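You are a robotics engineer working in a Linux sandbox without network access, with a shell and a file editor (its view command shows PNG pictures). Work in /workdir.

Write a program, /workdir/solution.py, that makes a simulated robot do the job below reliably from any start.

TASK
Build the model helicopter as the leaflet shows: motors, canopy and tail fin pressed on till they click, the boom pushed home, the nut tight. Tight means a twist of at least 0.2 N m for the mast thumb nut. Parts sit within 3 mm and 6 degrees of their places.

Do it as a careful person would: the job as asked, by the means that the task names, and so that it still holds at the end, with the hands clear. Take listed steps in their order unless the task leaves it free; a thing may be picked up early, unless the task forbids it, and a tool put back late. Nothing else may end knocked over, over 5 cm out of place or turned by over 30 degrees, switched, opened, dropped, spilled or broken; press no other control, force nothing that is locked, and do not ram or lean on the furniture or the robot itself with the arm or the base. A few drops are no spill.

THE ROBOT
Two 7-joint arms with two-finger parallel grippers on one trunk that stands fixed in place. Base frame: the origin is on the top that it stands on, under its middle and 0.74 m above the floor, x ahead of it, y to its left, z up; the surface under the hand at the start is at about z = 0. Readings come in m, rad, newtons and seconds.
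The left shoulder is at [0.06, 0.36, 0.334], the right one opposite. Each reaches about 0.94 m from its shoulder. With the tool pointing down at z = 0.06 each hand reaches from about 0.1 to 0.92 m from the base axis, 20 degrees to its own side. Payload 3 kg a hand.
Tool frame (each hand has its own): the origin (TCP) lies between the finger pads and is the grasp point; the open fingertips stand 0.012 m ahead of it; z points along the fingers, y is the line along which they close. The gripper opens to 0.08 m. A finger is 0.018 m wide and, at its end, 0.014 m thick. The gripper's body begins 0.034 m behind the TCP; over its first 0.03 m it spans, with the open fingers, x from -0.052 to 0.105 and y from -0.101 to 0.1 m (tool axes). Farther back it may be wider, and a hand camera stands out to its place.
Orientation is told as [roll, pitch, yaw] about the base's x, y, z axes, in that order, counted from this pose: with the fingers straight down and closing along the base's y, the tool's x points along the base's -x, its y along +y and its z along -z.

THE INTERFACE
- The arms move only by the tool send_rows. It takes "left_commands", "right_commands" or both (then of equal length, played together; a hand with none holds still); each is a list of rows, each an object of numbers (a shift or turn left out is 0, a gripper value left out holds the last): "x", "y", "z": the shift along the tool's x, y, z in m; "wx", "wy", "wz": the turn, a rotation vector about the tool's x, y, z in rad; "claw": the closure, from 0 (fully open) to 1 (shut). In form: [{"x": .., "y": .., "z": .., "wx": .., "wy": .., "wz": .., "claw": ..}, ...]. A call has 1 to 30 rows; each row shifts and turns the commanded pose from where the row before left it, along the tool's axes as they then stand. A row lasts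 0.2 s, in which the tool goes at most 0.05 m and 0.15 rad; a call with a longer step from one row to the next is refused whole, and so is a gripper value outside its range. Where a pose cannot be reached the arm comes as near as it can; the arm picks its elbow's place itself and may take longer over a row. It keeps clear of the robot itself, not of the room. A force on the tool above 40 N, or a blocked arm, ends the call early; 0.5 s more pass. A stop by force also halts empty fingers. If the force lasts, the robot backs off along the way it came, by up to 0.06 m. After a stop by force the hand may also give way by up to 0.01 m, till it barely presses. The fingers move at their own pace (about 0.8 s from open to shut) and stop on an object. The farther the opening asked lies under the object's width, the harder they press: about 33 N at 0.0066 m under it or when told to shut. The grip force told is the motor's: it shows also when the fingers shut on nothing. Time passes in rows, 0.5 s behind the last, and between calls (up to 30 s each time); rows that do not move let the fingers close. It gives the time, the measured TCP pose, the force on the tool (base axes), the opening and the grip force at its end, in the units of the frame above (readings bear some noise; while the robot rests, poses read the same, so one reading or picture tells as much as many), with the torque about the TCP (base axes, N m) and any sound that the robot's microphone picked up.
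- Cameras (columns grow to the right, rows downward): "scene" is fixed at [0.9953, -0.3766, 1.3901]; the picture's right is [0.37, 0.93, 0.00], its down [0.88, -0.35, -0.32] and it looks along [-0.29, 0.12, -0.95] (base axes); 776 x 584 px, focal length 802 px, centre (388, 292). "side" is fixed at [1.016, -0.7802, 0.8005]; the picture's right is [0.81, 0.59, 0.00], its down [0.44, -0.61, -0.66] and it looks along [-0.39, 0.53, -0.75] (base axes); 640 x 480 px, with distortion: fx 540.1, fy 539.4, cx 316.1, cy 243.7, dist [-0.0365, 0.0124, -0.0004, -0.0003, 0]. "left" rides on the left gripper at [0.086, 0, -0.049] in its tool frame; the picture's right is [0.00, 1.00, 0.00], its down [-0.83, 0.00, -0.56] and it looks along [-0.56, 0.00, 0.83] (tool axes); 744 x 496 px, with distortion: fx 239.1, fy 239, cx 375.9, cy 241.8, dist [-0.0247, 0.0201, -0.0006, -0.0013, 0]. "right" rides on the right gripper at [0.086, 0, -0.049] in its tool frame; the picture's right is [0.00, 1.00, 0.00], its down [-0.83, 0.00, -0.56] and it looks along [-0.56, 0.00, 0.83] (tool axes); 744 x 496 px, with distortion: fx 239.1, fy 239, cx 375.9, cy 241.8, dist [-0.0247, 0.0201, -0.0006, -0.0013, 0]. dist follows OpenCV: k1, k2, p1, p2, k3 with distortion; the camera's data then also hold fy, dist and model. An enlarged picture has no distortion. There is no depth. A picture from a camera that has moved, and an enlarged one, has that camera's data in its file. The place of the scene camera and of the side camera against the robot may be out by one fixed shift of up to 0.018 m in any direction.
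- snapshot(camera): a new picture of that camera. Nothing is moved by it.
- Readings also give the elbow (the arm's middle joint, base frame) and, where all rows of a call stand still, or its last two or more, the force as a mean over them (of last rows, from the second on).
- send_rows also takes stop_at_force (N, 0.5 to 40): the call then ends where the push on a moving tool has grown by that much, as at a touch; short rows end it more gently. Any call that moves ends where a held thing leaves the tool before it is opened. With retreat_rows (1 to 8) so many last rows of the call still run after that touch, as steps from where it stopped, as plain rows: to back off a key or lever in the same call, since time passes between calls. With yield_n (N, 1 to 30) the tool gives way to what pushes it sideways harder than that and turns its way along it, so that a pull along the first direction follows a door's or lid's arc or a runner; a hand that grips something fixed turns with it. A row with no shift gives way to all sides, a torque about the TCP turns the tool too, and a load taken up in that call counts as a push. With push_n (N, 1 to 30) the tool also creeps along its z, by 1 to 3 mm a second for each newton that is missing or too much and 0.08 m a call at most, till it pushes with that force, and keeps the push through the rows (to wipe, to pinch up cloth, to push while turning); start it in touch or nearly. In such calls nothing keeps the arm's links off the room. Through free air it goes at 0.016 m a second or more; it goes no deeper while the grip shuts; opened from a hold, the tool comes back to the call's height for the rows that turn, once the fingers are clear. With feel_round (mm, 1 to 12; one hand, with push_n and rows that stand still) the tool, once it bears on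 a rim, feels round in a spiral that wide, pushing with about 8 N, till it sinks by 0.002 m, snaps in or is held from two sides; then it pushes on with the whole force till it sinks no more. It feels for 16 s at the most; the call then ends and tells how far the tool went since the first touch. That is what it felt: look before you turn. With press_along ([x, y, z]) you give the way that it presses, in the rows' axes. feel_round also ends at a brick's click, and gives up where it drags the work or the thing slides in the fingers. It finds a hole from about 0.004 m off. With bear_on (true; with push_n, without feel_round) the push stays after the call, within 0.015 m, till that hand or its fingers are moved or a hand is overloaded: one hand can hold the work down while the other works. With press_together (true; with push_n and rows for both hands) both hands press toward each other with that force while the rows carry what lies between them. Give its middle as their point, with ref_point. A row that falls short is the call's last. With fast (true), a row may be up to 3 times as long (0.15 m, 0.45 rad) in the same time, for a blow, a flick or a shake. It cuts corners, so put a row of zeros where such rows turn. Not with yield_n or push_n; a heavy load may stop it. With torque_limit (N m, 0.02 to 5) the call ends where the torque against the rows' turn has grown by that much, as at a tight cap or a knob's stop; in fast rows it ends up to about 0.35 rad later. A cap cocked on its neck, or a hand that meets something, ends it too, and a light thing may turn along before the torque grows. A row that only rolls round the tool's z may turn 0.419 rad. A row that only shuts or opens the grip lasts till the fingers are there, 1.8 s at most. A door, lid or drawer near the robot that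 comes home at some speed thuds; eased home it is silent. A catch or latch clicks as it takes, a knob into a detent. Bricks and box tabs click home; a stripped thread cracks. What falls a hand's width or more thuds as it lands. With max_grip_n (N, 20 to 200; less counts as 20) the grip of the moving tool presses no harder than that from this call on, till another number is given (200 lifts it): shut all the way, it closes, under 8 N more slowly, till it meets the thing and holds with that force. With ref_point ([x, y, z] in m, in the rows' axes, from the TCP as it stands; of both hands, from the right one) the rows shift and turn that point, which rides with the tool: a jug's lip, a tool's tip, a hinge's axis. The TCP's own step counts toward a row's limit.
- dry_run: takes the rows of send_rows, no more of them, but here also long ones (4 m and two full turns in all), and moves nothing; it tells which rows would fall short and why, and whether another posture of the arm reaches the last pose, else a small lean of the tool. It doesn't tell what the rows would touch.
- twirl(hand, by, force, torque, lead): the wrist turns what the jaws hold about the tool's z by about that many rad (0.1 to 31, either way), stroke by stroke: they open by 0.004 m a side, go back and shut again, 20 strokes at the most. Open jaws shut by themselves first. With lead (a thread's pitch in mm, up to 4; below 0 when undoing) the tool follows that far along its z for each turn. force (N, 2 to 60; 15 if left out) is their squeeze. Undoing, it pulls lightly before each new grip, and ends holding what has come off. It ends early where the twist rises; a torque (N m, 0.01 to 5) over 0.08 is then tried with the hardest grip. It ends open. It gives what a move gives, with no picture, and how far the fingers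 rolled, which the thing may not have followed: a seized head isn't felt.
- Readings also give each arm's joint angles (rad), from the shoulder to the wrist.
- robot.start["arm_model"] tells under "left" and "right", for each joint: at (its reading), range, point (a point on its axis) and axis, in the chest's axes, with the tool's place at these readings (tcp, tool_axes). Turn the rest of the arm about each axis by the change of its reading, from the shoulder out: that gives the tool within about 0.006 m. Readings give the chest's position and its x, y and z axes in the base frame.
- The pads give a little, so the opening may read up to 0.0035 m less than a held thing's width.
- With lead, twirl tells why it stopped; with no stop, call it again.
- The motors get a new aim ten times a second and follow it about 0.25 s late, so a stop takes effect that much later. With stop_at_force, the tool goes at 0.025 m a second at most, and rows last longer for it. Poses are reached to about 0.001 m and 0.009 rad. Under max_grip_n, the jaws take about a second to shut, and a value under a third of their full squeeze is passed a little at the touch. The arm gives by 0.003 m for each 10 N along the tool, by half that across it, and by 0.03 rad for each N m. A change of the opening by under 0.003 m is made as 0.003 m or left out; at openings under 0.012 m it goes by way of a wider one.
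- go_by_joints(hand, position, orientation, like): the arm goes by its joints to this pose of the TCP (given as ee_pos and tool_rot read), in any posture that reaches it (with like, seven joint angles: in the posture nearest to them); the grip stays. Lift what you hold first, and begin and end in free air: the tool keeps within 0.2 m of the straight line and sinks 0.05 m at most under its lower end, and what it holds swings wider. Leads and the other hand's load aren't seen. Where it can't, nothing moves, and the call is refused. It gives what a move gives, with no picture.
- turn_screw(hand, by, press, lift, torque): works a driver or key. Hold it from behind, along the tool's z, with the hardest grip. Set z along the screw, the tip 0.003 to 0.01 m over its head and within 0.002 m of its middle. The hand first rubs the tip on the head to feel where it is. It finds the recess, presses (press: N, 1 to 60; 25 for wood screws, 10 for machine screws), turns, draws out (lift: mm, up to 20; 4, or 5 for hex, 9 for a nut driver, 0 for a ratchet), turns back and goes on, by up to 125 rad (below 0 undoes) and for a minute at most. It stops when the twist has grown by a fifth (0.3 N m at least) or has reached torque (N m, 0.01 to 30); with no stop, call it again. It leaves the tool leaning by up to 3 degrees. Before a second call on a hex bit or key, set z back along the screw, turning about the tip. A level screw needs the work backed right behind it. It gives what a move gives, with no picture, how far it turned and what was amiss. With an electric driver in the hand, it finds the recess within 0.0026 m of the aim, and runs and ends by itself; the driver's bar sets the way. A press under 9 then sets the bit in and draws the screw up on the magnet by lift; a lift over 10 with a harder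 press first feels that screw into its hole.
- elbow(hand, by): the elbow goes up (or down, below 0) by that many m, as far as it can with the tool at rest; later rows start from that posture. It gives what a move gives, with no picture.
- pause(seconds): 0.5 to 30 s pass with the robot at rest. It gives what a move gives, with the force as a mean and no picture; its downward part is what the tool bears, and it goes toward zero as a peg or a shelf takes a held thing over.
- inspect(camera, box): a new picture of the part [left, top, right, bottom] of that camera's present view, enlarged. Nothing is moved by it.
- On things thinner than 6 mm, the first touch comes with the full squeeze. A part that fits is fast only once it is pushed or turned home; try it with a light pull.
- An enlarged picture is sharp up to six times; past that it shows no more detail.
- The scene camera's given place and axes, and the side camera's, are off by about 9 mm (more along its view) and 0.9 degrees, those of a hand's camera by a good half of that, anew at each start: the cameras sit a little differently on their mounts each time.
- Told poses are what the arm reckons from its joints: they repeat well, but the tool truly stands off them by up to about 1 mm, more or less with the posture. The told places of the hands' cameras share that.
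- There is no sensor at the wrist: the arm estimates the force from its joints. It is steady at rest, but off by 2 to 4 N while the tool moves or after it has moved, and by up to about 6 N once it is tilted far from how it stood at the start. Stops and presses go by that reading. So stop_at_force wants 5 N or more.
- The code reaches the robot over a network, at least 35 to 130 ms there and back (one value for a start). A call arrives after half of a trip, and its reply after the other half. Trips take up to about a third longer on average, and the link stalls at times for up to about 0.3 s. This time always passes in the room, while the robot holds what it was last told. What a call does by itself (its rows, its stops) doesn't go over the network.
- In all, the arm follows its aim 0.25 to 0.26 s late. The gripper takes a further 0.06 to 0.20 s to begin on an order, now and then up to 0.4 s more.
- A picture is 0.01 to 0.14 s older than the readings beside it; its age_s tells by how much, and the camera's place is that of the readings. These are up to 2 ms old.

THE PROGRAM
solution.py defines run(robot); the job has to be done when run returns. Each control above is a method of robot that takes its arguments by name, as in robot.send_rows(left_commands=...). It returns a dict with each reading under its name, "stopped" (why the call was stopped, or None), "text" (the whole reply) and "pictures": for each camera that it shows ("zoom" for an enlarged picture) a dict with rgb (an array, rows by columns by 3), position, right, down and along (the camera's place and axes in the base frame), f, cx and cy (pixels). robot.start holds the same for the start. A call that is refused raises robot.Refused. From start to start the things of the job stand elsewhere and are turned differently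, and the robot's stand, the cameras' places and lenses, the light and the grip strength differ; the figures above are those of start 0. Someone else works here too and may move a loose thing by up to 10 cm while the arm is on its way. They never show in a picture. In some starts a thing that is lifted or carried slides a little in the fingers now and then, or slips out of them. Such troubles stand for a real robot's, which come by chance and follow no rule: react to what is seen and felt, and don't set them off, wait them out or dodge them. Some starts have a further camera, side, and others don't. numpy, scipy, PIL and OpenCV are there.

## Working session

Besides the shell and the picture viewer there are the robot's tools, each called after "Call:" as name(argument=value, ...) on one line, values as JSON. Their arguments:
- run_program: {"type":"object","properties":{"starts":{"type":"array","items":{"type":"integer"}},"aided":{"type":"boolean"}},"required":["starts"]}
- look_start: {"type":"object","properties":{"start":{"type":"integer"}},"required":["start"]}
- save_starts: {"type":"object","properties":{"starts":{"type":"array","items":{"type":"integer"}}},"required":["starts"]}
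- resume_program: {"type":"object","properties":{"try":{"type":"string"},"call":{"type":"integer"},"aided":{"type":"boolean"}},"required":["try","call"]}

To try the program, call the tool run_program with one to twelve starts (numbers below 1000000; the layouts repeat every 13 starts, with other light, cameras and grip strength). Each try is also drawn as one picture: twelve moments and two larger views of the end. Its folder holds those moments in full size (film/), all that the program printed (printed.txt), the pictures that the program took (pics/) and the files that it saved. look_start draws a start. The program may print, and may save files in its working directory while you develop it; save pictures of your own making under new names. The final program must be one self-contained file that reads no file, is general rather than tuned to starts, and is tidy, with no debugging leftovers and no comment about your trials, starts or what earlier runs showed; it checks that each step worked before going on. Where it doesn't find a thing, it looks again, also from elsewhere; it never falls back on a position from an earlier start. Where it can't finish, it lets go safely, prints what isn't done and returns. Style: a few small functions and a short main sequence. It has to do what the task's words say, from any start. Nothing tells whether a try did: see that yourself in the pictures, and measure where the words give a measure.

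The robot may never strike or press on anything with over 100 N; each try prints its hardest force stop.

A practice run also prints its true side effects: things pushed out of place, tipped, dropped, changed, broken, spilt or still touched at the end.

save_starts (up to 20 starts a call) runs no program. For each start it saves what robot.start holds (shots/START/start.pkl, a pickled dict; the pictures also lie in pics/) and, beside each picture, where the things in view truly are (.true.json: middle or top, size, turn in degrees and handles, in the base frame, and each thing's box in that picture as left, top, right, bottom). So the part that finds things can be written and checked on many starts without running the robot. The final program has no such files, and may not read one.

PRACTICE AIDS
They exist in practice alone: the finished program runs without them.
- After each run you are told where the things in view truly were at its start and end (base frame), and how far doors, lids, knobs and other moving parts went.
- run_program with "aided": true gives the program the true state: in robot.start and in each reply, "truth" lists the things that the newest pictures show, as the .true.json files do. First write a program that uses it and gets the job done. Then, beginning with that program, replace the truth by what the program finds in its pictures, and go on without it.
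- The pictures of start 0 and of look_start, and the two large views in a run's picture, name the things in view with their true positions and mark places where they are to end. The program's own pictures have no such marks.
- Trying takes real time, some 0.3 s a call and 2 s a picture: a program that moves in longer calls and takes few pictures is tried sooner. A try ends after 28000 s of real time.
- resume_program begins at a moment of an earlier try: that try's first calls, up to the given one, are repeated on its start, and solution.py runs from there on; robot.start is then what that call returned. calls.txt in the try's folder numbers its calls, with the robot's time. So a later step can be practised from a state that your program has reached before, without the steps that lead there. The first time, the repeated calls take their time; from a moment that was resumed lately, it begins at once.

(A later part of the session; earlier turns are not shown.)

Call:
run_program(starts=[14,15,16,18,21,103,104,105], aided=true)

```text
start 14: the program ran to its end; ended at 1018 s after 654 calls; force stops 0; side effects: none; picture: runs/026_start14/film.png
truly, at the start (base frame, m): helicopter chassis middle [0.517, -0.26, 0.104], turned 91.0 degrees; flight battery middle [0.439, -0.415, 0.019], turned 95.0 degrees; white main gear middle [0.456, 0.152, 0.016], turned 91.0 degrees; grey main gear middle [0.559, 0.154, 0.016], turned 91.0 degrees; swash plate middle [0.656, -0.207, 0.016], turned 91.0 degrees; mast sleeve middle [0.655, -0.147, 0.022], turned 91.0 degrees; black rotor middle [0.552, -0.607, 0.017], turned -179.0 degrees; yellow rotor middle [0.551, -0.547, 0.017], turned -179.0 degrees; balance bar middle [0.53, -0.491, 0.016],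 turned 91.0 degrees; tail boom middle [0.657, 0.078, 0.03], turned 91.0 degrees; red motor middle [0.658, -0.327, 0.026], turned 91.0 degrees; blue motor middle [0.657, -0.272, 0.033], turned 91.0 degrees; helicopter canopy middle [0.649, -0.415, 0.031], turned 91.0 degrees; mast thumb nut middle [0.654, -0.092, 0.019], turned 91.0 degrees; tail fin middle [0.577, 0.063, 0.03], turned 91.0 degrees; helicopter leaflet middle [0.237, -0.276, 0.133], turned 89.0 degrees
truly, at the end (base frame, m): helicopter chassis middle [0.504, -0.262, 0.104], turned 89.0 degrees; flight battery middle [0.503, -0.327, 0.051], turned 90.0 degrees; white main gear middle [0.504, -0.25, 0.078], turned 89.0 degrees; grey main gear middle [0.504, -0.25, 0.092], turned 134.0 degrees; swash plate middle [0.504, -0.25, 0.105], turned 89.0 degrees; mast sleeve middle [0.504, -0.25, 0.141], turned 75.0 degrees; black rotor middle [0.504, -0.25, 0.12], turned -91.0 degrees; yellow rotor middle [0.504, -0.25, 0.162], turned -91.0 degrees; balance bar middle [0.504, -0.25, 0.177], turned 88.0 degrees; tail boom middle [0.504, -0.1, 0.053], turned 90.0 degrees; red motor middle [0.503, -0.287, 0.059], turned 44.0 degrees; blue motor middle [0.504, -0.215, 0.065], turned -135.0 degrees; helicopter canopy middle [0.503, -0.344, 0.063], turned 90.0 degrees; mast thumb nut middle [0.504, -0.251, 0.196], turned 99.0 degrees; tail fin middle [0.504, -0.009, 0.074], turned 88.0 degrees
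 162  217s TROUBLE the canopy is not where it was
 184  245s TROUBLE the right arm did not get where it should (out of reach)
 654 1018s END real 2564 s cpu 122 s mem 509

start 15: the program ran to its end; ended at 1018 s after 645 calls; force stops 0; side effects: none; picture: runs/026_start15/film.png
truly, at the start (base frame, m): helicopter chassis middle [0.565, -0.214, 0.104], turned 91.0 degrees; flight battery middle [0.487, -0.368, 0.019], turned 95.0 degrees; white main gear middle [0.506, 0.199, 0.016], turned 91.0 degrees; grey main gear middle [0.609, 0.2, 0.016], turned 91.0 degrees; swash plate middle [0.705, -0.161, 0.016], turned 91.0 degrees; mast sleeve middle [0.704, -0.101, 0.022], turned 91.0 degrees; black rotor middle [0.599, -0.56, 0.017], turned -179.0 degrees; yellow rotor middle [0.599, -0.5, 0.017], turned -179.0 degrees; balance bar middle [0.578, -0.444, 0.016], turned 91.0 degrees; tail boom middle [0.707, 0.124, 0.03], turned 91.0 degrees; red motor middle [0.706, -0.281, 0.026], turned 91.0 degrees; blue motor middle [0.706, -0.226, 0.033], turned 91.0 degrees; helicopter canopy middle [0.697, -0.369, 0.031], turned 91.0 degrees; mast thumb nut middle [0.704, -0.046, 0.019], turned 91.0 degrees; tail fin middle [0.627, 0.109, 0.03], turned 91.0 degrees; helicopter leaflet middle [0.309, -0.269, 0.133], turned 90.0 degrees
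truly, at the end (base frame, m): helicopter chassis middle [0.558, -0.22, 0.104], turned 89.0 degrees; flight battery middle [0.557, -0.286, 0.051], turned 89.0 degrees; white main gear middle [0.558, -0.209, 0.078], turned 90.0 degrees; grey main gear middle [0.558, -0.209, 0.092], turned 93.0 degrees; swash plate middle [0.558, -0.209, 0.105], turned 90.0 degrees; mast sleeve middle [0.558, -0.209, 0.141], turned 90.0 degrees; black rotor middle [0.558, -0.209, 0.12], turned -90.0 degrees; yellow rotor middle [0.558, -0.209, 0.162], turned -90.0 degrees; balance bar middle [0.558, -0.209, 0.177], turned 90.0 degrees; tail boom middle [0.559, -0.058, 0.053], turned 90.0 degrees; red motor middle [0.558, -0.245, 0.059], turned 135.0 degrees; blue motor middle [0.559, -0.173, 0.065], turned -132.0 degrees; helicopter canopy middle [0.557, -0.302, 0.063], turned 89.0 degrees; mast thumb nut middle [0.558, -0.209, 0.196], turned 96.0 degrees; tail fin middle [0.559, 0.034, 0.074], turned 88.0 degrees; helicopter leaflet middle [0.309, -0.269, 0.133], turned 90.0 degrees
 237  322s TROUBLE the fingers missed the grey gear
 645 1018s END real 2539 s cpu 104 s mem 305

start 16: the program ran to its end; ended at 992 s after 618 calls; force stops 0; side effects: none; picture: runs/026_start16/film.png
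truly, at the start (base frame, m): helicopter chassis middle [0.56, -0.211, 0.104], turned 90.0 degrees; flight battery middle [0.48, -0.365, 0.019], turned 94.0 degrees; white main gear middle [0.505, 0.202, 0.016], turned 90.0 degrees; grey main gear middle [0.608, 0.202, 0.016], turned 90.0 degrees; swash plate middle [0.7, -0.16, 0.016], turned 90.0 degrees; mast sleeve middle [0.7, -0.1, 0.022], turned 90.0 degrees; black rotor middle [0.59, -0.558, 0.017], turned -180.0 degrees; yellow rotor middle [0.59, -0.498, 0.017], turned -180.0 degrees; balance bar middle [0.57, -0.442, 0.016], turned 90.0 degrees; tail boom middle [0.705, 0.125, 0.03], turned 90.0 degrees; red motor middle [0.7, -0.28, 0.026], turned 90.0 degrees; blue motor middle [0.7, -0.225, 0.033], turned 90.0 degrees; helicopter canopy middle [0.69, -0.368, 0.031], turned 90.0 degrees; mast thumb nut middle [0.7, -0.045, 0.019], turned 90.0 degrees; tail fin middle [0.625, 0.111, 0.03], turned 90.0 degrees; helicopter leaflet middle [0.264, -0.253, 0.133], turned 82.0 degrees
truly, at the end (base frame, m): helicopter chassis middle [0.551, -0.217, 0.104], turned 88.0 degrees; flight battery middle [0.549, -0.283, 0.051], turned 89.0 degrees; white main gear middle [0.551, -0.206, 0.078], turned 88.0 degrees; grey main gear middle [0.551, -0.206, 0.092], turned 88.0 degrees; swash plate middle [0.551, -0.206, 0.105], turned 89.0 degrees; mast sleeve middle [0.551, -0.206, 0.141], turned 89.0 degrees; black rotor middle [0.551, -0.206, 0.12], turned -89.0 degrees; yellow rotor middle [0.551, -0.206, 0.162], turned -91.0 degrees; balance bar middle [0.551, -0.206, 0.177], turned 89.0 degrees; tail boom middle [0.554, -0.055, 0.053], turned 89.0 degrees; red motor middle [0.55, -0.242, 0.059], turned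 133.0 degrees; blue motor middle [0.552, -0.17, 0.065], turned -138.0 degrees; helicopter canopy middle [0.549, -0.299, 0.063], turned 89.0 degrees; mast thumb nut middle [0.551, -0.206, 0.196], turned 100.0 degrees; tail fin middle [0.556, 0.037, 0.074], turned 86.0 degrees
 618  992s END real 2550 s cpu 101 s mem 261

start 18: the program ran to its end; ended at 1015 s after 670 calls; force stops 1, the hardest at 40 N; side effects: none; picture: runs/026_start18/film.png
truly, at the start (base frame, m): helicopter chassis middle [0.565, -0.208, 0.104], turned 91.0 degrees; flight battery middle [0.487, -0.363, 0.019], turned 95.0 degrees; white main gear middle [0.504, 0.205, 0.016], turned 91.0 degrees; grey main gear middle [0.607, 0.206, 0.016], turned 91.0 degrees; swash plate middle [0.704, -0.155, 0.016], turned 91.0 degrees; mast sleeve middle [0.703, -0.095, 0.022], turned 91.0 degrees; black rotor middle [0.599, -0.554, 0.017], turned -179.0 degrees; yellow rotor middle [0.599, -0.494, 0.017], turned -179.0 degrees; balance bar middle [0.578, -0.439, 0.016], turned 91.0 degrees; tail boom middle [0.705, 0.13, 0.03], turned 91.0 degrees; red motor middle [0.706, -0.275, 0.026], turned 91.0 degrees; blue motor middle [0.705, -0.22, 0.033], turned 91.0 degrees; helicopter canopy middle [0.697, -0.363, 0.031], turned 91.0 degrees; mast thumb nut middle [0.703, -0.04, 0.019], turned 91.0 degrees; tail fin middle [0.626, 0.115, 0.03], turned 91.0 degrees; helicopter leaflet middle [0.267, -0.278, 0.133], turned 87.0 degrees
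truly, at the end (base frame, m): helicopter chassis middle [0.561, -0.213, 0.104], turned 90.0 degrees; flight battery middle [0.561, -0.278, 0.051], turned 90.0 degrees; white main gear middle [0.561, -0.201, 0.078], turned 91.0 degrees; grey main gear middle [0.561, -0.201, 0.092], turned 134.0 degrees; swash plate middle [0.561, -0.201, 0.105], turned 90.0 degrees; mast sleeve middle [0.561, -0.201, 0.141], turned 90.0 degrees; black rotor middle [0.561, -0.201, 0.12], turned -90.0 degrees; yellow rotor middle [0.561, -0.201, 0.162], turned -91.0 degrees; balance bar middle [0.561, -0.201, 0.177], turned 89.0 degrees; tail boom middle [0.56, -0.05, 0.053], turned 91.0 degrees; red motor middle [0.561, -0.238, 0.059], turned 135.0 degrees; blue motor middle [0.561, -0.166, 0.065], turned -133.0 degrees; helicopter canopy middle [0.56, -0.295, 0.063], turned 90.0 degrees; mast thumb nut middle [0.561, -0.202, 0.196], turned 158.0 degrees; tail fin middle [0.559, 0.041, 0.074], turned 91.0 degrees; helicopter leaflet middle [0.267, -0.278, 0.133], turned 87.0 degrees
 112  148s TROUBLE the battery is not where it was
 165  208s TROUBLE the right arm did not get where it should (stopped in row 2 (right hand): the force on the 
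 573  735s TROUBLE the nut slipped in the fingers
 670 1015s END real 2387 s cpu 132 s mem 525

start 21: the program ran to its end; ended at 1128 s after 769 calls; force stops 0; side effects: none; picture: runs/026_start21/film.png
truly, at the start (base frame, m): helicopter chassis middle [0.575, -0.032, 0.104], turned 90.0 degrees; flight battery middle [0.495, -0.186, 0.019], turned 94.0 degrees; white main gear middle [0.521, 0.381, 0.016], turned 90.0 degrees; grey main gear middle [0.624, 0.381, 0.016], turned 90.0 degrees; swash plate middle [0.715, 0.019, 0.016], turned 90.0 degrees; mast sleeve middle [0.715, 0.079, 0.022], turned 90.0 degrees; black rotor middle [0.605, -0.379, 0.017], turned 180.0 degrees; yellow rotor middle [0.605, -0.319, 0.017], turned 180.0 degrees; balance bar middle [0.585, -0.263, 0.016], turned 90.0 degrees; tail boom middle [0.721, 0.304, 0.03], turned 90.0 degrees; red motor middle [0.715, -0.101, 0.026], turned 90.0 degrees; blue motor middle [0.715, -0.046, 0.033], turned 90.0 degrees; helicopter canopy middle [0.705, -0.189, 0.031], turned 90.0 degrees; mast thumb nut middle [0.716, 0.134, 0.019], turned 90.0 degrees; tail fin middle [0.641, 0.29, 0.03], turned 90.0 degrees; helicopter leaflet middle [0.277, -0.08, 0.133], turned 76.0 degrees
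truly, at the end (base frame, m): helicopter chassis middle [0.573, -0.039, 0.104], turned 88.0 degrees; flight battery middle [0.57, -0.105, 0.051], turned 88.0 degrees; white main gear middle [0.574, -0.029, 0.078], turned -137.0 degrees; grey main gear middle [0.574, -0.028, 0.092], turned 88.0 degrees; swash plate middle [0.574, -0.028, 0.105], turned 88.0 degrees; mast sleeve middle [0.574, -0.028, 0.141], turned 43.0 degrees; black rotor middle [0.574, -0.028, 0.12], turned -92.0 degrees; yellow rotor middle [0.574, -0.028, 0.162], turned -92.0 degrees; balance bar middle [0.574, -0.028, 0.177], turned 88.0 degrees; tail boom middle [0.578, 0.122, 0.053], turned 89.0 degrees; red motor middle [0.572, -0.064, 0.059], turned 133.0 degrees; blue motor middle [0.575, 0.007, 0.065], turned -26.0 degrees; helicopter canopy middle [0.569, -0.121, 0.063], turned 88.0 degrees; mast thumb nut middle [0.573, -0.029, 0.196], turned 141.0 degrees; tail fin middle [0.58, 0.214, 0.074], turned 93.0 degrees; cologne carton middle [0.59, -0.695, 0.012], turned 176.0 degrees
  74  111s TROUBLE the blue motor slipped in the fingers
 287  386s TROUBLE the grey gear is not where it was
 769 1128s END real 2793 s cpu 125 s mem 537

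start 103: the program ran to its end; ended at 1292 s after 825 calls; force stops 0; side effects: none; picture: runs/026_start103/film.png
truly, at the start (base frame, m): helicopter chassis middle [0.513, -0.267, 0.104], turned 91.0 degrees; flight battery middle [0.435, -0.422, 0.019], turned 95.0 degrees; white main gear middle [0.454, 0.146, 0.016], turned 91.0 degrees; grey main gear middle [0.557, 0.146, 0.016], turned 91.0 degrees; swash plate middle [0.653, -0.215, 0.016], turned 91.0 degrees; mast sleeve middle [0.652, -0.155, 0.022], turned 91.0 degrees; black rotor middle [0.546, -0.614, 0.017], turned -179.0 degrees; yellow rotor middle [0.546, -0.554, 0.017], turned -179.0 degrees; balance bar middle [0.525, -0.498, 0.016], turned 91.0 degrees; tail boom middle [0.655, 0.07, 0.03], turned 91.0 degrees; red motor middle [0.654, -0.335, 0.026], turned 91.0 degrees; blue motor middle [0.653, -0.28, 0.033], turned 91.0 degrees; helicopter canopy middle [0.645, -0.423, 0.031], turned 91.0 degrees; mast thumb nut middle [0.652, -0.1, 0.019], turned 91.0 degrees; tail fin middle [0.575, 0.056, 0.03], turned 91.0 degrees; helicopter leaflet middle [0.247, -0.292, 0.133], turned 86.0 degrees
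truly, at the end (base frame, m): helicopter chassis middle [0.504, -0.27, 0.104], turned 88.0 degrees; flight battery middle [0.502, -0.336, 0.051], turned -92.0 degrees; white main gear middle [0.504, -0.259, 0.078], turned 88.0 degrees; grey main gear middle [0.504, -0.259, 0.092], turned 133.0 degrees; swash plate middle [0.504, -0.259, 0.105], turned 90.0 degrees; mast sleeve middle [0.504, -0.259, 0.141], turned 88.0 degrees; black rotor middle [0.504, -0.259, 0.12], turned -92.0 degrees; yellow rotor middle [0.504, -0.259, 0.162], turned -92.0 degrees; balance bar middle [0.504, -0.259, 0.177], turned 88.0 degrees; tail boom middle [0.507, -0.108, 0.053], turned 89.0 degrees; red motor middle [0.503, -0.295, 0.059], turned 44.0 degrees; blue motor middle [0.505, -0.223, 0.065], turned -125.0 degrees; helicopter canopy middle [0.501, -0.352, 0.063], turned 89.0 degrees; mast thumb nut middle [0.504, -0.259, 0.196], turned 99.0 degrees; tail fin middle [0.509, -0.017, 0.074], turned 87.0 degrees; helicopter leaflet middle [0.247, -0.292, 0.133], turned 86.0 degrees
  75  113s TROUBLE the blue motor slipped in the fingers
 161  230s TROUBLE the battery slipped in the fingers
 236  320s TROUBLE the canopy slipped in the fingers
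 371  505s TROUBLE the swash plate slipped in the fingers
 518  707s TROUBLE the fin slipped in the fingers
 676  931s TROUBLE the yellow rotor slipped in the fingers
 825 1292s END real 2991 s cpu 214 s mem 647

start 104: the program ran to its end; ended at 1437 s after 939 calls; force stops 0; side effects: none; picture: runs/026_start104/film.png
truly, at the start (base frame, m): helicopter chassis middle [0.502, -0.273, 0.104], turned 90.0 degrees; flight battery middle [0.422, -0.427, 0.019], turned 94.0 degrees; white main gear middle [0.447, 0.14, 0.016], turned 90.0 degrees; grey main gear middle [0.55, 0.14, 0.016], turned 90.0 degrees; swash plate middle [0.642, -0.222, 0.016], turned 90.0 degrees; mast sleeve middle [0.642, -0.162, 0.022], turned 90.0 degrees; black rotor middle [0.532, -0.62, 0.017], turned -180.0 degrees; yellow rotor middle [0.532, -0.56, 0.017], turned -180.0 degrees; balance bar middle [0.512, -0.504, 0.016], turned 90.0 degrees; tail boom middle [0.647, 0.063, 0.03], turned 90.0 degrees; red motor middle [0.642, -0.342, 0.026], turned 90.0 degrees; blue motor middle [0.642, -0.287, 0.033], turned 90.0 degrees; helicopter canopy middle [0.632, -0.43, 0.031], turned 90.0 degrees; mast thumb nut middle [0.642, -0.107, 0.019], turned 90.0 degrees; tail fin middle [0.567, 0.049, 0.03], turned 90.0 degrees; helicopter leaflet middle [0.237, -0.28, 0.133], turned 92.0 degrees
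truly, at the end (base frame, m): helicopter chassis middle [0.492, -0.279, 0.104], turned 90.0 degrees; flight battery middle [0.492, -0.345, 0.051], turned 90.0 degrees; white main gear middle [0.491, -0.268, 0.078], turned 90.0 degrees; grey main gear middle [0.491, -0.268, 0.092], turned 73.0 degrees; swash plate middle [0.491, -0.268, 0.105], turned 90.0 degrees; mast sleeve middle [0.491, -0.268, 0.141], turned 94.0 degrees; black rotor middle [0.491, -0.268, 0.12], turned -90.0 degrees; yellow rotor middle [0.491, -0.268, 0.162], turned -90.0 degrees; balance bar middle [0.491, -0.268, 0.177], turned 90.0 degrees; tail boom middle [0.49, -0.117, 0.053], turned 91.0 degrees; red motor middle [0.492, -0.304, 0.059], turned 24.0 degrees; blue motor middle [0.492, -0.232, 0.065], turned 115.0 degrees; helicopter canopy middle [0.492, -0.361, 0.063], turned 90.0 degrees; mast thumb nut middle [0.492, -0.268, 0.196], turned 100.0 degrees; tail fin middle [0.489, -0.026, 0.074], turned 91.0 degrees; helicopter leaflet middle [0.237, -0.28, 0.133], turned 92.0 degrees
  35   62s TROUBLE the red motor slipped in the fingers
 114  159s TROUBLE the blue motor slipped in the fingers
 213  295s TROUBLE the battery slipped in the fingers
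 238  315s TROUBLE the battery lies upside down
 271  370s TROUBLE the battery slipped in the fingers
 415  560s TROUBLE the grey gear slipped in the fingers
 660  886s TROUBLE the black rotor slipped in the fingers
 725  986s TROUBLE the sleeve slipped in the fingers
 820 1126s TROUBLE the balance bar slipped in the fingers
 939 1437s END real 3222 s cpu 264 s mem 642

start 105: the program ran to its end; ended at 1020 s after 759 calls; force stops 0; side effects: none; picture: runs/026_start105/film.png
truly, at the start (base frame, m): helicopter chassis middle [0.517, -0.26, 0.104], turned 91.0 degrees; flight battery middle [0.439, -0.415, 0.019], turned 95.0 degrees; white main gear middle [0.456, 0.152, 0.016], turned 91.0 degrees; grey main gear middle [0.559, 0.154, 0.016], turned 91.0 degrees; swash plate middle [0.656, -0.207, 0.016], turned 91.0 degrees; mast sleeve middle [0.655, -0.147, 0.022], turned 91.0 degrees; black rotor middle [0.552, -0.607, 0.017], turned -179.0 degrees; yellow rotor middle [0.551, -0.547, 0.017], turned -179.0 degrees; balance bar middle [0.53, -0.491, 0.016], turned 91.0 degrees; tail boom middle [0.657, 0.078, 0.03], turned 91.0 degrees; red motor middle [0.658, -0.327, 0.026], turned 91.0 degrees; blue motor middle [0.657, -0.272, 0.033], turned 91.0 degrees; helicopter canopy middle [0.649, -0.415, 0.031], turned 91.0 degrees; mast thumb nut middle [0.654, -0.092, 0.019], turned 91.0 degrees; tail fin middle [0.577, 0.063, 0.03], turned 91.0 degrees; helicopter project board middle [0.546, -0.219, 0.011], turned 91.0 degrees
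truly, at the end (base frame, m): helicopter chassis middle [0.514, -0.264, 0.104], turned 90.0 degrees; flight battery middle [0.514, -0.331, 0.051], turned 90.0 degrees; white main gear middle [0.514, -0.254, 0.078], turned 120.0 degrees; grey main gear middle [0.514, -0.253, 0.092], turned 136.0 degrees; swash plate middle [0.514, -0.253, 0.106], turned 91.0 degrees; mast sleeve middle [0.655, -0.147, 0.022], turned 91.0 degrees; black rotor middle [0.552, -0.607, 0.017], turned -179.0 degrees; yellow rotor middle [0.551, -0.547, 0.017], turned -179.0 degrees; balance bar middle [0.53, -0.491, 0.016], turned 91.0 degrees; tail boom middle [0.513, -0.103, 0.054], turned 91.0 degrees; red motor middle [0.514, -0.289, 0.059], turned 11.0 degrees; blue motor middle [0.514, -0.217, 0.065], turned -134.0 degrees; helicopter canopy middle [0.514, -0.346, 0.063], turned 90.0 degrees; mast thumb nut middle [0.654, -0.092, 0.019], turned 91.0 degrees; tail fin middle [0.524, 0.101, 0.014], turned -152.0 degrees; helicopter leaflet middle [0.237, -0.276, 0.133], turned 89.0 degrees
  35   61s TROUBLE the red motor slipped in the fingers
 261  319s TROUBLE the white gear slipped in the fingers
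 375  494s TROUBLE the boom slipped in the fingers
 483  637s TROUBLE the fin is not where it was
 504  662s TROUBLE the fin is not where it was
 548  727s TROUBLE no grip gets the fin to its place
 590  787s TROUBLE no grip gets the fin to its place
 631  842s TROUBLE no grip gets the fin to its place
 673  900s TROUBLE no grip gets the fin to its place
 715  957s TROUBLE no grip gets the fin to its place
 756 1014s TROUBLE no grip gets the fin to its place
 756 1014s TROUBLE no grip gets the fin to its place
Not done: fin, black rotor, sleeve, yellow rotor, balance bar, nut; no grip gets the fin to its place.
 759 1020s END real 1519 s cpu 271 s mem 669
```

```bash
cd /workdir; ls runs | tail -12; cat dev/l.sh; cat src/e_plan.py
```

```text
025_start101
025_start102
025_start4
025_start8
026_start103
026_start104
026_start105
026_start14
026_start15
026_start16
026_start18
026_start21
#!/bin/bash
# usage: l.sh run from to : compact log
awk -v a=${2:-0} -v b=${3:-99999} '$1>=a && $1<=b' /workdir/runs/$1/log.txt | grep -v "  find\|  view\|  pre " | sed 's/  */ /g; s/\[ /[/g; s/-0\. /0 /g; s/ 0\. / 0 /g; s/stopped in row/row/; s/send_rows //; s/ (right hand)//; s/ (left hand)//' | cut -c1-${4:-170}


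# ---------------------------------------------------------------- the bench

class Bench:
    """What is known of the board and of the things on it."""

    def __init__(self, robot):
        self.arms = [Arm(robot, side) for side in ('left', 'right')]
        self.arms[1].other, self.arms[0].other = self.arms
        self.loose = {}             # poses in the base frame, the chassis among them
        self.fitted = {}            # poses in the chassis frame
        self.lost = {}              # where the parts were last that have fallen or are not found
        self.home = set()           # the parts that are pressed home or tight
        self.board = self.pegs = None
        self.refused = robot.Refused

    def clock(self):
        return max(arm.reply['clock'] for arm in self.arms)

    def poses(self):
        return {**self.loose, **{name: self.loose['chassis'] @ seat for name, seat in self.fitted.items()}}

    def model(self, without=None):
        """The bodies of the helicopter as far as it is built."""
        return PARTS['chassis'].bodies + [apply(seat, body) for name, seat in self.fitted.items() if name != without
                                          for body in PARTS[name].bodies]

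    def overviews(self, aside):
        """Views of the board, shifted along it by aside, with two more around each lost part."""
        ys = [160, -380] + [np.clip(pose[1, 3], -400, 200) + dy for pose in self.lost.values() for dy in (-70, 70)]
        views = [self.nearest_arm((560, y + aside)).overview(560, y + aside) for y in sorted(ys, reverse=True)]
        if self.board is None:
            edges = [(view, BOARD) for view in views]
            board, share = match(edges, level(560, -110, MAT), (120, 300, 0, 0, 0, 120), (99, 99, 0.1, 0.01, 0.01, 9), 5)
            if share < 0.35:
                raise Trouble('the board is not in view')
            self.board = board
        for view in views:
            view.balance(apply(self.board, grid((150, 400, 0), 10)))
        return views

    def survey(self, aside):
        """Finds the helicopter and the loose parts from above."""
        views, places = self.overviews(aside), apply(self.board, grid((165, 420, 0), 3.5))
        parts = {**PARTS, 'chassis': Part(BLACK, 360, PARTS['chassis'].painted, self.model()[1:])}
        for name in [name for name in parts if name not in self.fitted and name not in self.lost]:
            pose, merit = find(views, parts[name], places, self.loose.get(name))
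            if merit > 0.3:
                self.loose[name] = pose
            elif name not in self.loose:
                raise Trouble(f'the {name} is not to be seen')
            for view in views:
                view.claim(parts[name], self.loose[name])
        for name in list(self.lost):
            self.seek(name, views)
        if self.pegs is None:
            self.pegs = np.concatenate([apply(self.loose[name], part.points[::20]) for name, part in PARTS.items()])

    def seek(self, name, views):
        """Finds a lost part, however it lies."""
        part = PARTS[name]
        pose, merit = find_fallen(views, part, self.board, self.lost[name])
        if merit < 0.25:
            raise Trouble(f'the {name} is not to be seen')
        edges = [(view, part) for view in views]
        pose, share = refine(edges, pose, pose, (2, 2, 2, 4, 4, 4))
        if not part.period:
            pose = pose @ level(yaw=np.degrees(np.arctan2(pose[2, 1], pose[2, 0])))
        flat = at_rest(part, pose)
        up = np.abs(flat[2, :3])
        flat, flat_share = refine(edges, flat, flat, (*(3 - 2.98 * up), *(0.01 + 4 * up)))
        self.loose[name] = flat if flat_share > 0.85 * share else pose
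        del self.lost[name]

    def obstacles(self, without=None):
        """Points on the things and under them, and on a slope behind the board that stands for the leaflet."""
        slope = [(-170 - 0.5 * (z + MAT), y, z) for y in range(-540, 541, 12) for z in range(0, 270, 12)]
        things = np.concatenate([apply(pose, PARTS[name].points[::3])
                                 for name, pose in self.poses().items() if name != without])
        return np.concatenate([apply(self.board, slope), things, *(things[::4] * (1, 1, k) for k in (0.3, 0.55, 0.8))])

    def room(self, shapes, pose, obstacles):
        """The gap that (shape, offset) pairs leave to the obstacles and the mat, up to 30."""
        gaps = [30]
        for shape, offset in shapes:
            corners = np.concatenate([body.reshape(-1, 3) for body in shape.bodies])
            near = apply(inv(pose @ offset), obstacles)
            near = near[((near > corners.min(0) - 30) & (near < corners.max(0) + 30)).all(1)]
            gaps += [shape.distance(near) if len(near) else 30, apply(pose @ offset, corners)[:, 2].min() - MAT]
        return min(gaps)

    def awkwardness(self, arm, pose, opening, obstacles):
        """Grows as the hand nears other things, the end of the arm's reach or the end of the wrist's roll."""
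        if opening > 80 or abs(arm.heading(pose) - arm.least_heading - 180) > 165:
            return np.inf
        body, tips = (self.room([(shape, np.eye(4))], pose, obstacles) for shape in (BODY, jaws(round(opening))))
        if body < 1.5 or tips < 0.3:
            return np.inf
        wrist = apply(pose, (0, 0, -207)) - arm.shoulder
        bearing = np.degrees(np.arctan2(wrist[1], wrist[0]))
        roll, inward = arm.heading(pose) - bearing - 160, -np.sign(arm.shoulder[1]) * bearing
        return (np.exp(-body / 8) * 4 + np.exp(-tips / 3) + np.exp((norm(wrist) - 700) / 40) + (roll / 140) ** 4
                + np.exp((inward - 42) / 5))

    def grips(self, step, arms, pose):
        """The arms, and the poses of their tools against a part, raised where the fingers would touch the mat."""
        for arm, lean, heading in itertools.product(arms, step.leans, step.headings):
            tool = pose @ frame(step.hold, step.tip) @ grip_pose((0, 0, 0), heading, lean)
            if tool[2, 2] < -0.5:
                yield arm, inv(pose) @ level(z=max(0, MAT + 0.7 + np.abs(tool[2, :3]) @ (9, 25, 12) - tool[2, 3])) @ tool

    def best_grip(self, step, arms, opening=None):
        """The least awkward arm and grip for a part where it is."""
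        pose, obstacles = self.poses()[step.name], self.obstacles(step.name)
        options = [(self.awkwardness(arm, pose @ grip, width_of(step.name, grip) + SPARE if opening is None else opening,
                                     obstacles), arm, grip) for arm, grip in self.grips(step, arms, pose)]
        for arm, grip in ranked(options)[:20]:
            if arm.reaches(level(z=100) @ pose @ grip, pose @ grip):
                return arm, grip
        raise Trouble(f'no hand can get at the {step.name}')

    def deliveries(self, step, start):
        """The ways to hold a part, taken as it lies at start, at its seat: (awkwardness, arm, grip, seat, width)."""
        base, obstacles, options = level(z=drop_of(step)) @ self.loose['chassis'], self.obstacles(step.name), []
        if start[2, 2] < 0.7:
            step = step._replace(hold=step.hold + 5 * DOWN, leans=(56, 62, 68), headings=SQUARE)
            base = level(z=5) @ base
        for arm, grip in self.grips(step, self.workers(step), start):
            width = width_of(step.name, grip)
            seats = [step.seat @ level(yaw=turn) for turn in range(0, 360, PARTS[step.name].period or 45)]
            costs = [self.awkwardness(arm, base @ seat @ grip, width + SPARE, obstacles) for seat in seats]
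            options.append((min(costs), arm, grip, seats[np.argmin(costs)], width))
        return [option for option in options if option[0] < np.inf]

    def transfers(self, start, deliveries, obstacles):
        """The deliveries of a part that stands at start, with the awkwardness of taking it added."""
        return [(cost + self.awkwardness(arm, start @ grip, width + SPARE, obstacles), arm, grip, seat)
                for cost, arm, grip, seat, width in deliveries]

    def plan(self, step):
        """The arm, grip and seat that take a part to its place least awkwardly, or None."""
        start, base, up = self.loose[step.name], level(z=drop_of(step)) @ self.loose['chassis'], level(z=120)
        options = self.transfers(start, self.deliveries(step, start), self.obstacles(step.name))
        for arm, grip, seat in ranked(options)[:20]:
            if arm.reaches(up @ start @ grip, start @ grip, up @ start @ grip, up @ base @ seat @ grip, base @ seat @ grip):
                return arm, grip, seat

    def nearest_arm(self, place):
        return min(self.arms, key=lambda arm: norm(arm.shoulder[:2] - place))

    def workers(self, step):
        """The arms that may do a step: if one has to steady the model, the other."""
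        if not step.steady:
            return self.arms
        leftward = (self.loose['chassis'] @ step.seat)[1, 3] > self.poses()[step.steady.name][1, 3]
        return self.arms[:1] if leftward else self.arms[1:]

    def free_spot(self, arm, step):
        """A pose on the bare mat at which the hand can leave its load and take it up again well."""
        part, obstacles = PARTS[arm.part], self.obstacles()
        rest = at_rest(part, arm.pose @ arm.held)
        rest[:3, 3] = 0, 0, rest[2, 3] - MAT
        taken = cKDTree(np.r_[obstacles, self.pegs, apply(self.board, BOARD.points)][:, :2])
        poses = [self.board @ level(*place, yaw) @ rest for place in grid((120, 360, 0), 30) for yaw in range(0, 360, 45)]
        crowding = [np.exp(-taken.query(apply(pose, part.points[::25])[:, :2])[0].min() / 15)
                    + norm(pose[:3, 3] - arm.aim[:3, 3]) / 2000 for pose in poses]
        deliveries, options = self.deliveries(step, poses[0]), []
        for k in np.argsort(crowding)[:100]:
            now = self.awkwardness(arm, level(z=2) @ poses[k] @ inv(arm.held), arm.opening + SPARE, obstacles)
            again = self.transfers(poses[k], deliveries[::len(deliveries) // 12 + 1], obstacles) if now < np.inf else []
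            options.append((3 * crowding[k] + min(now, 100) + min([50] + [option[0] for option in again]), poses[k]))
        for pose, in ranked(options)[:10]:
            if arm.reaches(level(z=60) @ pose @ inv(arm.held), pose @ inv(arm.held)):
                return pose
        raise Trouble(f'there is no place to put the {arm.part} down')

    def viewpoint(self, arm, hover, entry, way):
        """A pose near the hover from which the camera sees the entry clearly and about along the way in."""
        probes, obstacles, options = entry + grid((10, 10, 10), 5), self.obstacles(), []
        for offset in itertools.product((-75, -50, -25, 0), (-25, 0, 25), (10, 40, 70)):
            pose = frame(apply(level(yaw=heading_of(hover)), offset)) @ hover
            seen = apply(inv(pose @ CAMERA), probes)
            shown = (np.abs(seen[:, :2]) < seen[:, 2:] * (1.3, 0.85)).all(1)
            for shape, at in [(PALM, np.eye(4)), *arm.shapes()]:
                shown &= ~shape.hides(apply(inv(pose @ at), probes), (inv(at) @ CAMERA)[:3, 3])
            slant = np.arccos(unit(entry - (pose @ CAMERA)[:3, 3]) @ way)
            tight = max(0, 10 - self.room([(BODY, np.eye(4)), *arm.shapes()], pose, obstacles))
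            options.append((tight - shown.mean() + 0.4 * slant + norm(offset) / 500, pose))
        return min(options, key=lambda option: option[0])[1]

    def clear_above(self, arm, pose, obstacles, needed=16):
        """The pose, raised till the hand and its load have the needed room."""
        while pose[2, 3] < 290 and self.room([(BODY, np.eye(4)), *arm.shapes()], pose, obstacles) < needed:
            pose = level(z=12) @ pose
        return pose

    def travel(self, arm, goal):
        """Moves to a pose over the things on the way, with the other arm parked; a load goes gently and low."""
        arm.other.make_way()
        obstacles, ends = self.obstacles(), (arm.aim[2, 3], goal[2, 3])
        tight = self.room([(BODY, np.eye(4)), *arm.shapes()], goal, obstacles) - 2
        poses = arm.path([level(z=ends[0] - ends[1]) @ goal], 20 if arm.part else 36)
        lifts = np.linspace(*[min(ends)] * 2 if arm.part else ends, len(poses)) - ends[0]
        heights = maximum_filter1d([
            self.clear_above(arm, level(z=lift) @ pose, obstacles, min(16, tight + norm((pose - goal)[:2, 3]) / 4))[2, 3]
            for pose, lift in zip(poses, lifts)], 3)
        heights = np.minimum(np.maximum.accumulate(heights), np.maximum.accumulate(heights[::-1])[::-1])
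        arm.move(*(level(z=height - ends[0]) @ pose for pose, height in zip(poses, heights)), goal)


def ranked(options):
    """The feasible ones of (cost, *choice) options, without their costs and the cheapest first."""
    return [option[1:] for option in sorted(options, key=lambda option: option[0]) if option[0] < np.inf]


def drop_of(step):
    """How far above its seat a part has to be let go for the mast to stay clear of the hand."""
    return max(0, step.depth - step.hold[2] - 90)
```

```bash
cd /workdir; cat src/b_models.py
```

```text
# ---------------------------------------------------------------- the hand and the kit

CAMERA = frame((86, 0, -49)) @ frame(turn=(0, -34.23, 0)) @ level(yaw=90)


def fingers(opening):
    def section(x, y0, y1, z):
        return [(-x, y0, z), (x, y0, z), (x, y1, z), (-x, y1, z)]
    pad = [(-8.7, -5.7), (8.7, -5.7), (8.7, 9.7), (5.95, 11.86), (-5.95, 11.86), (-8.7, 9.7)]
    root = [(11.64, -33), (11.64, -24), (12.64, -23), (16.5, -23), (17.54, -24), (17.54, -33)]
    bodies = [prism(pad, 0, 9.53, 1), prism(pad, 9.53, 14.44, 1), prism(root, -10.41, 10.41, 0),
              np.array([section(8.7, 8.19, 15.74, -5.7), section(10.41, 17.54, 25.34, -22.68)]),
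              box(-10.41, 10.41, 17.54, 25.33, -33, -22.68)]
    return [(body + (0, opening / 2, 0)) * (1, side, 1) for body in bodies for side in (1, -1)]


HAND = [box(-20, 20, -101, 101, -60, -34), box(-32, 32, -103, 103, -100, -60), box(-53, -30, -16, 16, -81, -46),
        prism([(92.7, -50.5), (107.9, -71), (89.1, -83), (74.2, -63.9)], -12.5, 12.5, 1),
        prism([(78, -69.6), (82, -78), (30.7, -98), (27, -90)], -6, 6, 1),
        lathe([(46, -150), (46, -100)], sides=12), lathe([(90, -300), (135, -230), (135, -180), (70, -125)], sides=12)]


# Colours against the mat's, as logarithms of brightness, red over green and blue over green.
BLACK, GREY, WHITE, GREEN = (-0.38, 0.11, 0.1), (0.29, 0.1, 0.1), (0.77, 0.12, 0.07), (0.14, -0.42, -0.31)
RED, BLUE, YELLOW, BRASS = (-0.3, 0.95, 0.02), (-0.05, -0.35, 0.6), (0.43, 0.27, -0.8), (-0.06, 0.36, -0.85)


class Part(Shape):
    """A shape whose colour shows on its painted bodies, or on its flanks when it has fallen over.

    It looks the same again after a turn by period (0 if round); rests is how far above the mat it is laid out.
    """

    def __init__(self, colour, period, painted, plain=(), rests=0, flanks=()):
        super().__init__([*painted, *plain])
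        self.colour, self.period, self.painted, self.rests = np.array(colour), period, painted, rests
        self.paint = np.concatenate([0.7 * body.reshape(-1, 3) + 0.3 * body.mean((0, 1)) for body in flanks or painted])


def hub(radius, height):
    return [lathe([(radius, 0), (radius, height - 0.5), (radius - 0.5, height)]), disc(3.3, height)]


def gear(colour):
    return Part(colour, 0, [lathe([(31, 0), (31, 4)])], hub(9, 14))


def motor(colour, top):
    return Part(colour, 0, [lathe([(9, 13.7), (9, 27.2), (8.2, 28)])],
                [lathe([(9, 0), (9, 13.7)]), lathe([(4.2, top - 7), (4.2, top)])])


def rotor(colour, hand):
    pieces = ([(9, 4.6), (30, 5.4), (30, -7), (9, -4.6)],
              [(30, 5.4), (50, 15), (143, 9), (148, -4), (145, -7), (52, -9.4), (30, -7)])
    blades = [prism(np.array(piece) * (end, end * hand), 0.5, 3) for piece in pieces for end in (1, -1)]
    return Part(colour, 180, blades, hub(9, 16))


def canopy():
    a = np.radians(np.linspace(0, 180, 19))
    across, up = np.sign(np.cos(a)) * np.abs(np.cos(a)) ** 0.57, np.abs(np.sin(a)) ** 0.57
    sections = zip((0, 12, 24, 38, 52, 64, 74, 84), (24, 24.5, 24.5, 24, 23, 20.6, 15.7, 2.5),
                   (41.5, 42.6, 42, 39, 33, 28, 20, 4))
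    shell = np.array([np.c_[np.full(19, -x), width * across, height * up] for x, width, height in sections])
    under = 0.97 * shell + 0.03 * shell.mean((0, 1))
    return Part(RED, 360, [under[:3], under[5:]], [shell])


def battery():
    a = np.radians(np.arange(15, 180, 30))
    ball = apply(level(yaw=15), lathe(2.1 * np.c_[np.sin(a), -np.cos(a)], sides=12))
    return Part(GREEN, 180, [ball + np.sign(ball) * (20, 10, 8) + (0, 0, 10)])


PARTS = {
    'chassis': Part(BLACK, 360, [box(-112, 87, -24, 24, 28, 32)], [
        box(51, 87, -9.5, 9.5, 32, 51), box(87, 87.02, -5.1, 5.1, 36.3, 46.7),
        lathe([(11, 32), (9, 62)]), lathe([(3, 62), (3, 188), (2, 189)]),
        box(-101.9, -99.7, -15.1, 15.1, 32, 38), box(-54.3, -52.1, -15.1, 15.1, 32, 38),
        box(-101.9, -52.1, -15.1, -12.9, 32, 38), box(-101.9, -52.1, 12.9, 15.1, 32, 38),
        *(lathe([(12.5, 32), (12.5, 44)], x) for x in (-36, 36)), *(disc(10.5, 44, x) for x in (-36, 36)),
        *(rod([(2.6, -80), (2.6, 90)], y, 2.6) for y in (-42, 42))]),
    'black rotor': rotor(BLACK, -1), 'yellow rotor': rotor(YELLOW, 1),
    'boom': Part(WHITE, 360, [box(0, 190, -4.9, 4.9, 0, 9.6), *(
        prism([(127, 0), (145, 0), (153, 32 * end), (143, 32 * end)], 9.6, 11.6) for end in (1, -1))],
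        [lathe([(2.5, 9.6), (2.5, 17), (1.5, 18)], 180)], rests=12),
    'canopy': canopy(),
    'white gear': gear(WHITE), 'grey gear': gear(GREY),
    'balance bar': Part(BLACK, 180, [
        hub(8, 14)[0], *(rod([(4, 66 * end), (4, 82 * end), (2, 84 * end)], 0, 4) for end in (1, -1))],
        [disc(3.3, 14), rod([(1.2, -66), (1.2, 66)], 0, 4)]),
    'battery': battery(),
    'swash plate': Part(BLUE, 90, [lathe([(15, 0), (15, 6)])], hub(9, 14) + [
        lathe([(1.5, 6), (1.5, 9)], x, y, 12) for x, y in ((12, 0), (0, 12), (-12, 0), (0, -12))]),
    'blue motor': motor(BLUE, 48), 'red motor': motor(RED, 35),
    'nut': Part(BRASS, 0, [lathe([(11, 0), (11, 12.5)])],
                [lathe([(9.8, 12.5), (9.2, 15.1), (7.5, 17.3), (4.9, 19), (1.7, 19.9)])]),
    'fin': Part(RED, 360, [lathe([(7, 0), (7, 11)]), prism([(-7, 11), (8.5, 11), (19, 42), (8, 42)], -1.8, 1.8, 1)]),
    'sleeve': Part(WHITE, 0, [disc(6, 26)], hub(6.5, 26), flanks=hub(6.5, 26)[:1]),
}
MAT, SPARE, DOWN = 9, 10, np.array((0, 0, -1))      # the mat's height; by how much open jaws exceed a part
BOARD = Shape([box(-165 + rim, 165 - rim, -420 + rim, 420 - rim, 0, 0.02) for rim in (0, 8)], 4)

ANY, SQUARE = tuple(range(0, 360, 15)), (0, 90, 180, 270)
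LENGTHWISE = tuple(a + b for a in (0, 180) for b in range(-60, 61, 15))


class Step(NamedTuple):
    """How a part is held, and where it goes in the chassis frame (x toward the tail, z up the mast)."""
    name: str
    seat: np.ndarray
    depth: float                # from the first touch to the seat
    hold: tuple                 # the grasp point, in the part's frame
    leans: tuple = (42,)
    headings: tuple = ANY       # of the hand against the part
    way: tuple = (0, 0, -1)     # in which the part goes on
    slack: float = 3.5          # how far short of its seat it may stop when it has gone on properly
    press: tuple = ()           # the tool's place, opening and force for pressing it home
    clicks: bool = False
    steady: 'Step' = None       # what the other hand holds meanwhile
    tip: tuple = (0, 0, 0)      # turns the axes of leans and headings against the part's


def on_mast(name, height, hold, yaw=0, **more):
    return Step(name, level(z=height, yaw=yaw), 189 - height, (0, 0, hold), **more)


BOOM = level(55, 0, 36.7) @ frame(turn=(0, 0.7, 0))
NOSE, TAIL = Step('canopy', None, 0, (-24, 0, 22), (42,), (0,)), Step('fin', None, 0, (0, 0, 14.5), (0,), (0,))
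STEPS = [
    Step('red motor', level(-36, 0, 32), 12, (0, 0, 27.5), (20, 30), press=((0, 0, 46), 10.5, 33), clicks=True),
    Step('blue motor', level(36, 0, 32), 12, (0, 0, 27.5), (20, 30), press=((0, 0, 46), 10.5, 33), clicks=True),
    Step('battery', level(-77, 0, 32), 6, (0, 0, 21), (30, 45), (0, 180), slack=3, press=((3, 0, 37.5), 0, 14)),
    Step('canopy', level(-50.7, 0, 32), 20, (-26, 0, 22), (15, 30), (0, 180), slack=4.5,
         press=((-16, 0, 60), 0, 33), clicks=True),
    on_mast('white gear', 62, 19.7), on_mast('grey gear', 76, 19.7), on_mast('swash plate', 89.7, 15),
    Step('boom', BOOM, 32, (100, 0, 5), (0, 15), (0, 180), (-1, 0, 0), 20, ((204, 0, 11), 0, 32), steady=NOSE),
    Step('fin', BOOM @ level(180, 0, 9.6), 8, (0, 0, 14.5), (0, 15), (0, 180), slack=4.5,
         press=((0, 0, 25.5), 7.5, 33), clicks=True, steady=NOSE),
    on_mast('black rotor', 103.5, 19, headings=LENGTHWISE), on_mast('sleeve', 119.4, 22),
    on_mast('yellow rotor', 145.3, 19, headings=LENGTHWISE),
    on_mast('balance bar', 161.2, 20, 90, headings=LENGTHWISE),
    on_mast('nut', 177, 13.5, leans=(0,), slack=8.5, steady=TAIL),
]


def width_of(name, grip):
    """The part's width between the pads, with the tool at the given pose against it; infinite if they miss it."""
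    x, y, z = apply(inv(grip), PARTS[name].points).T
    between = y[(np.abs(x) < 8) & (z > -6) & (z < 11)]
    return np.ptp(between) if len(between) > 10 and abs(between.min() + between.max()) < 6 else np.inf


def at_rest(part, pose):
    """The nearest pose in which the part stands or lies flat on the mat."""
    axis, middle = np.abs(pose[2, :3]).argmax(), apply(pose, part.points.mean(0))
    upward = pose[:3, axis] * np.sign(pose[2, axis])
    pose = frame(middle, unit(np.cross(DOWN, upward)) * np.degrees(np.arccos(min(1, upward[2])))) @ frame(-middle) @ pose
    return level(z=MAT - part.lowest(pose)) @ pose
```

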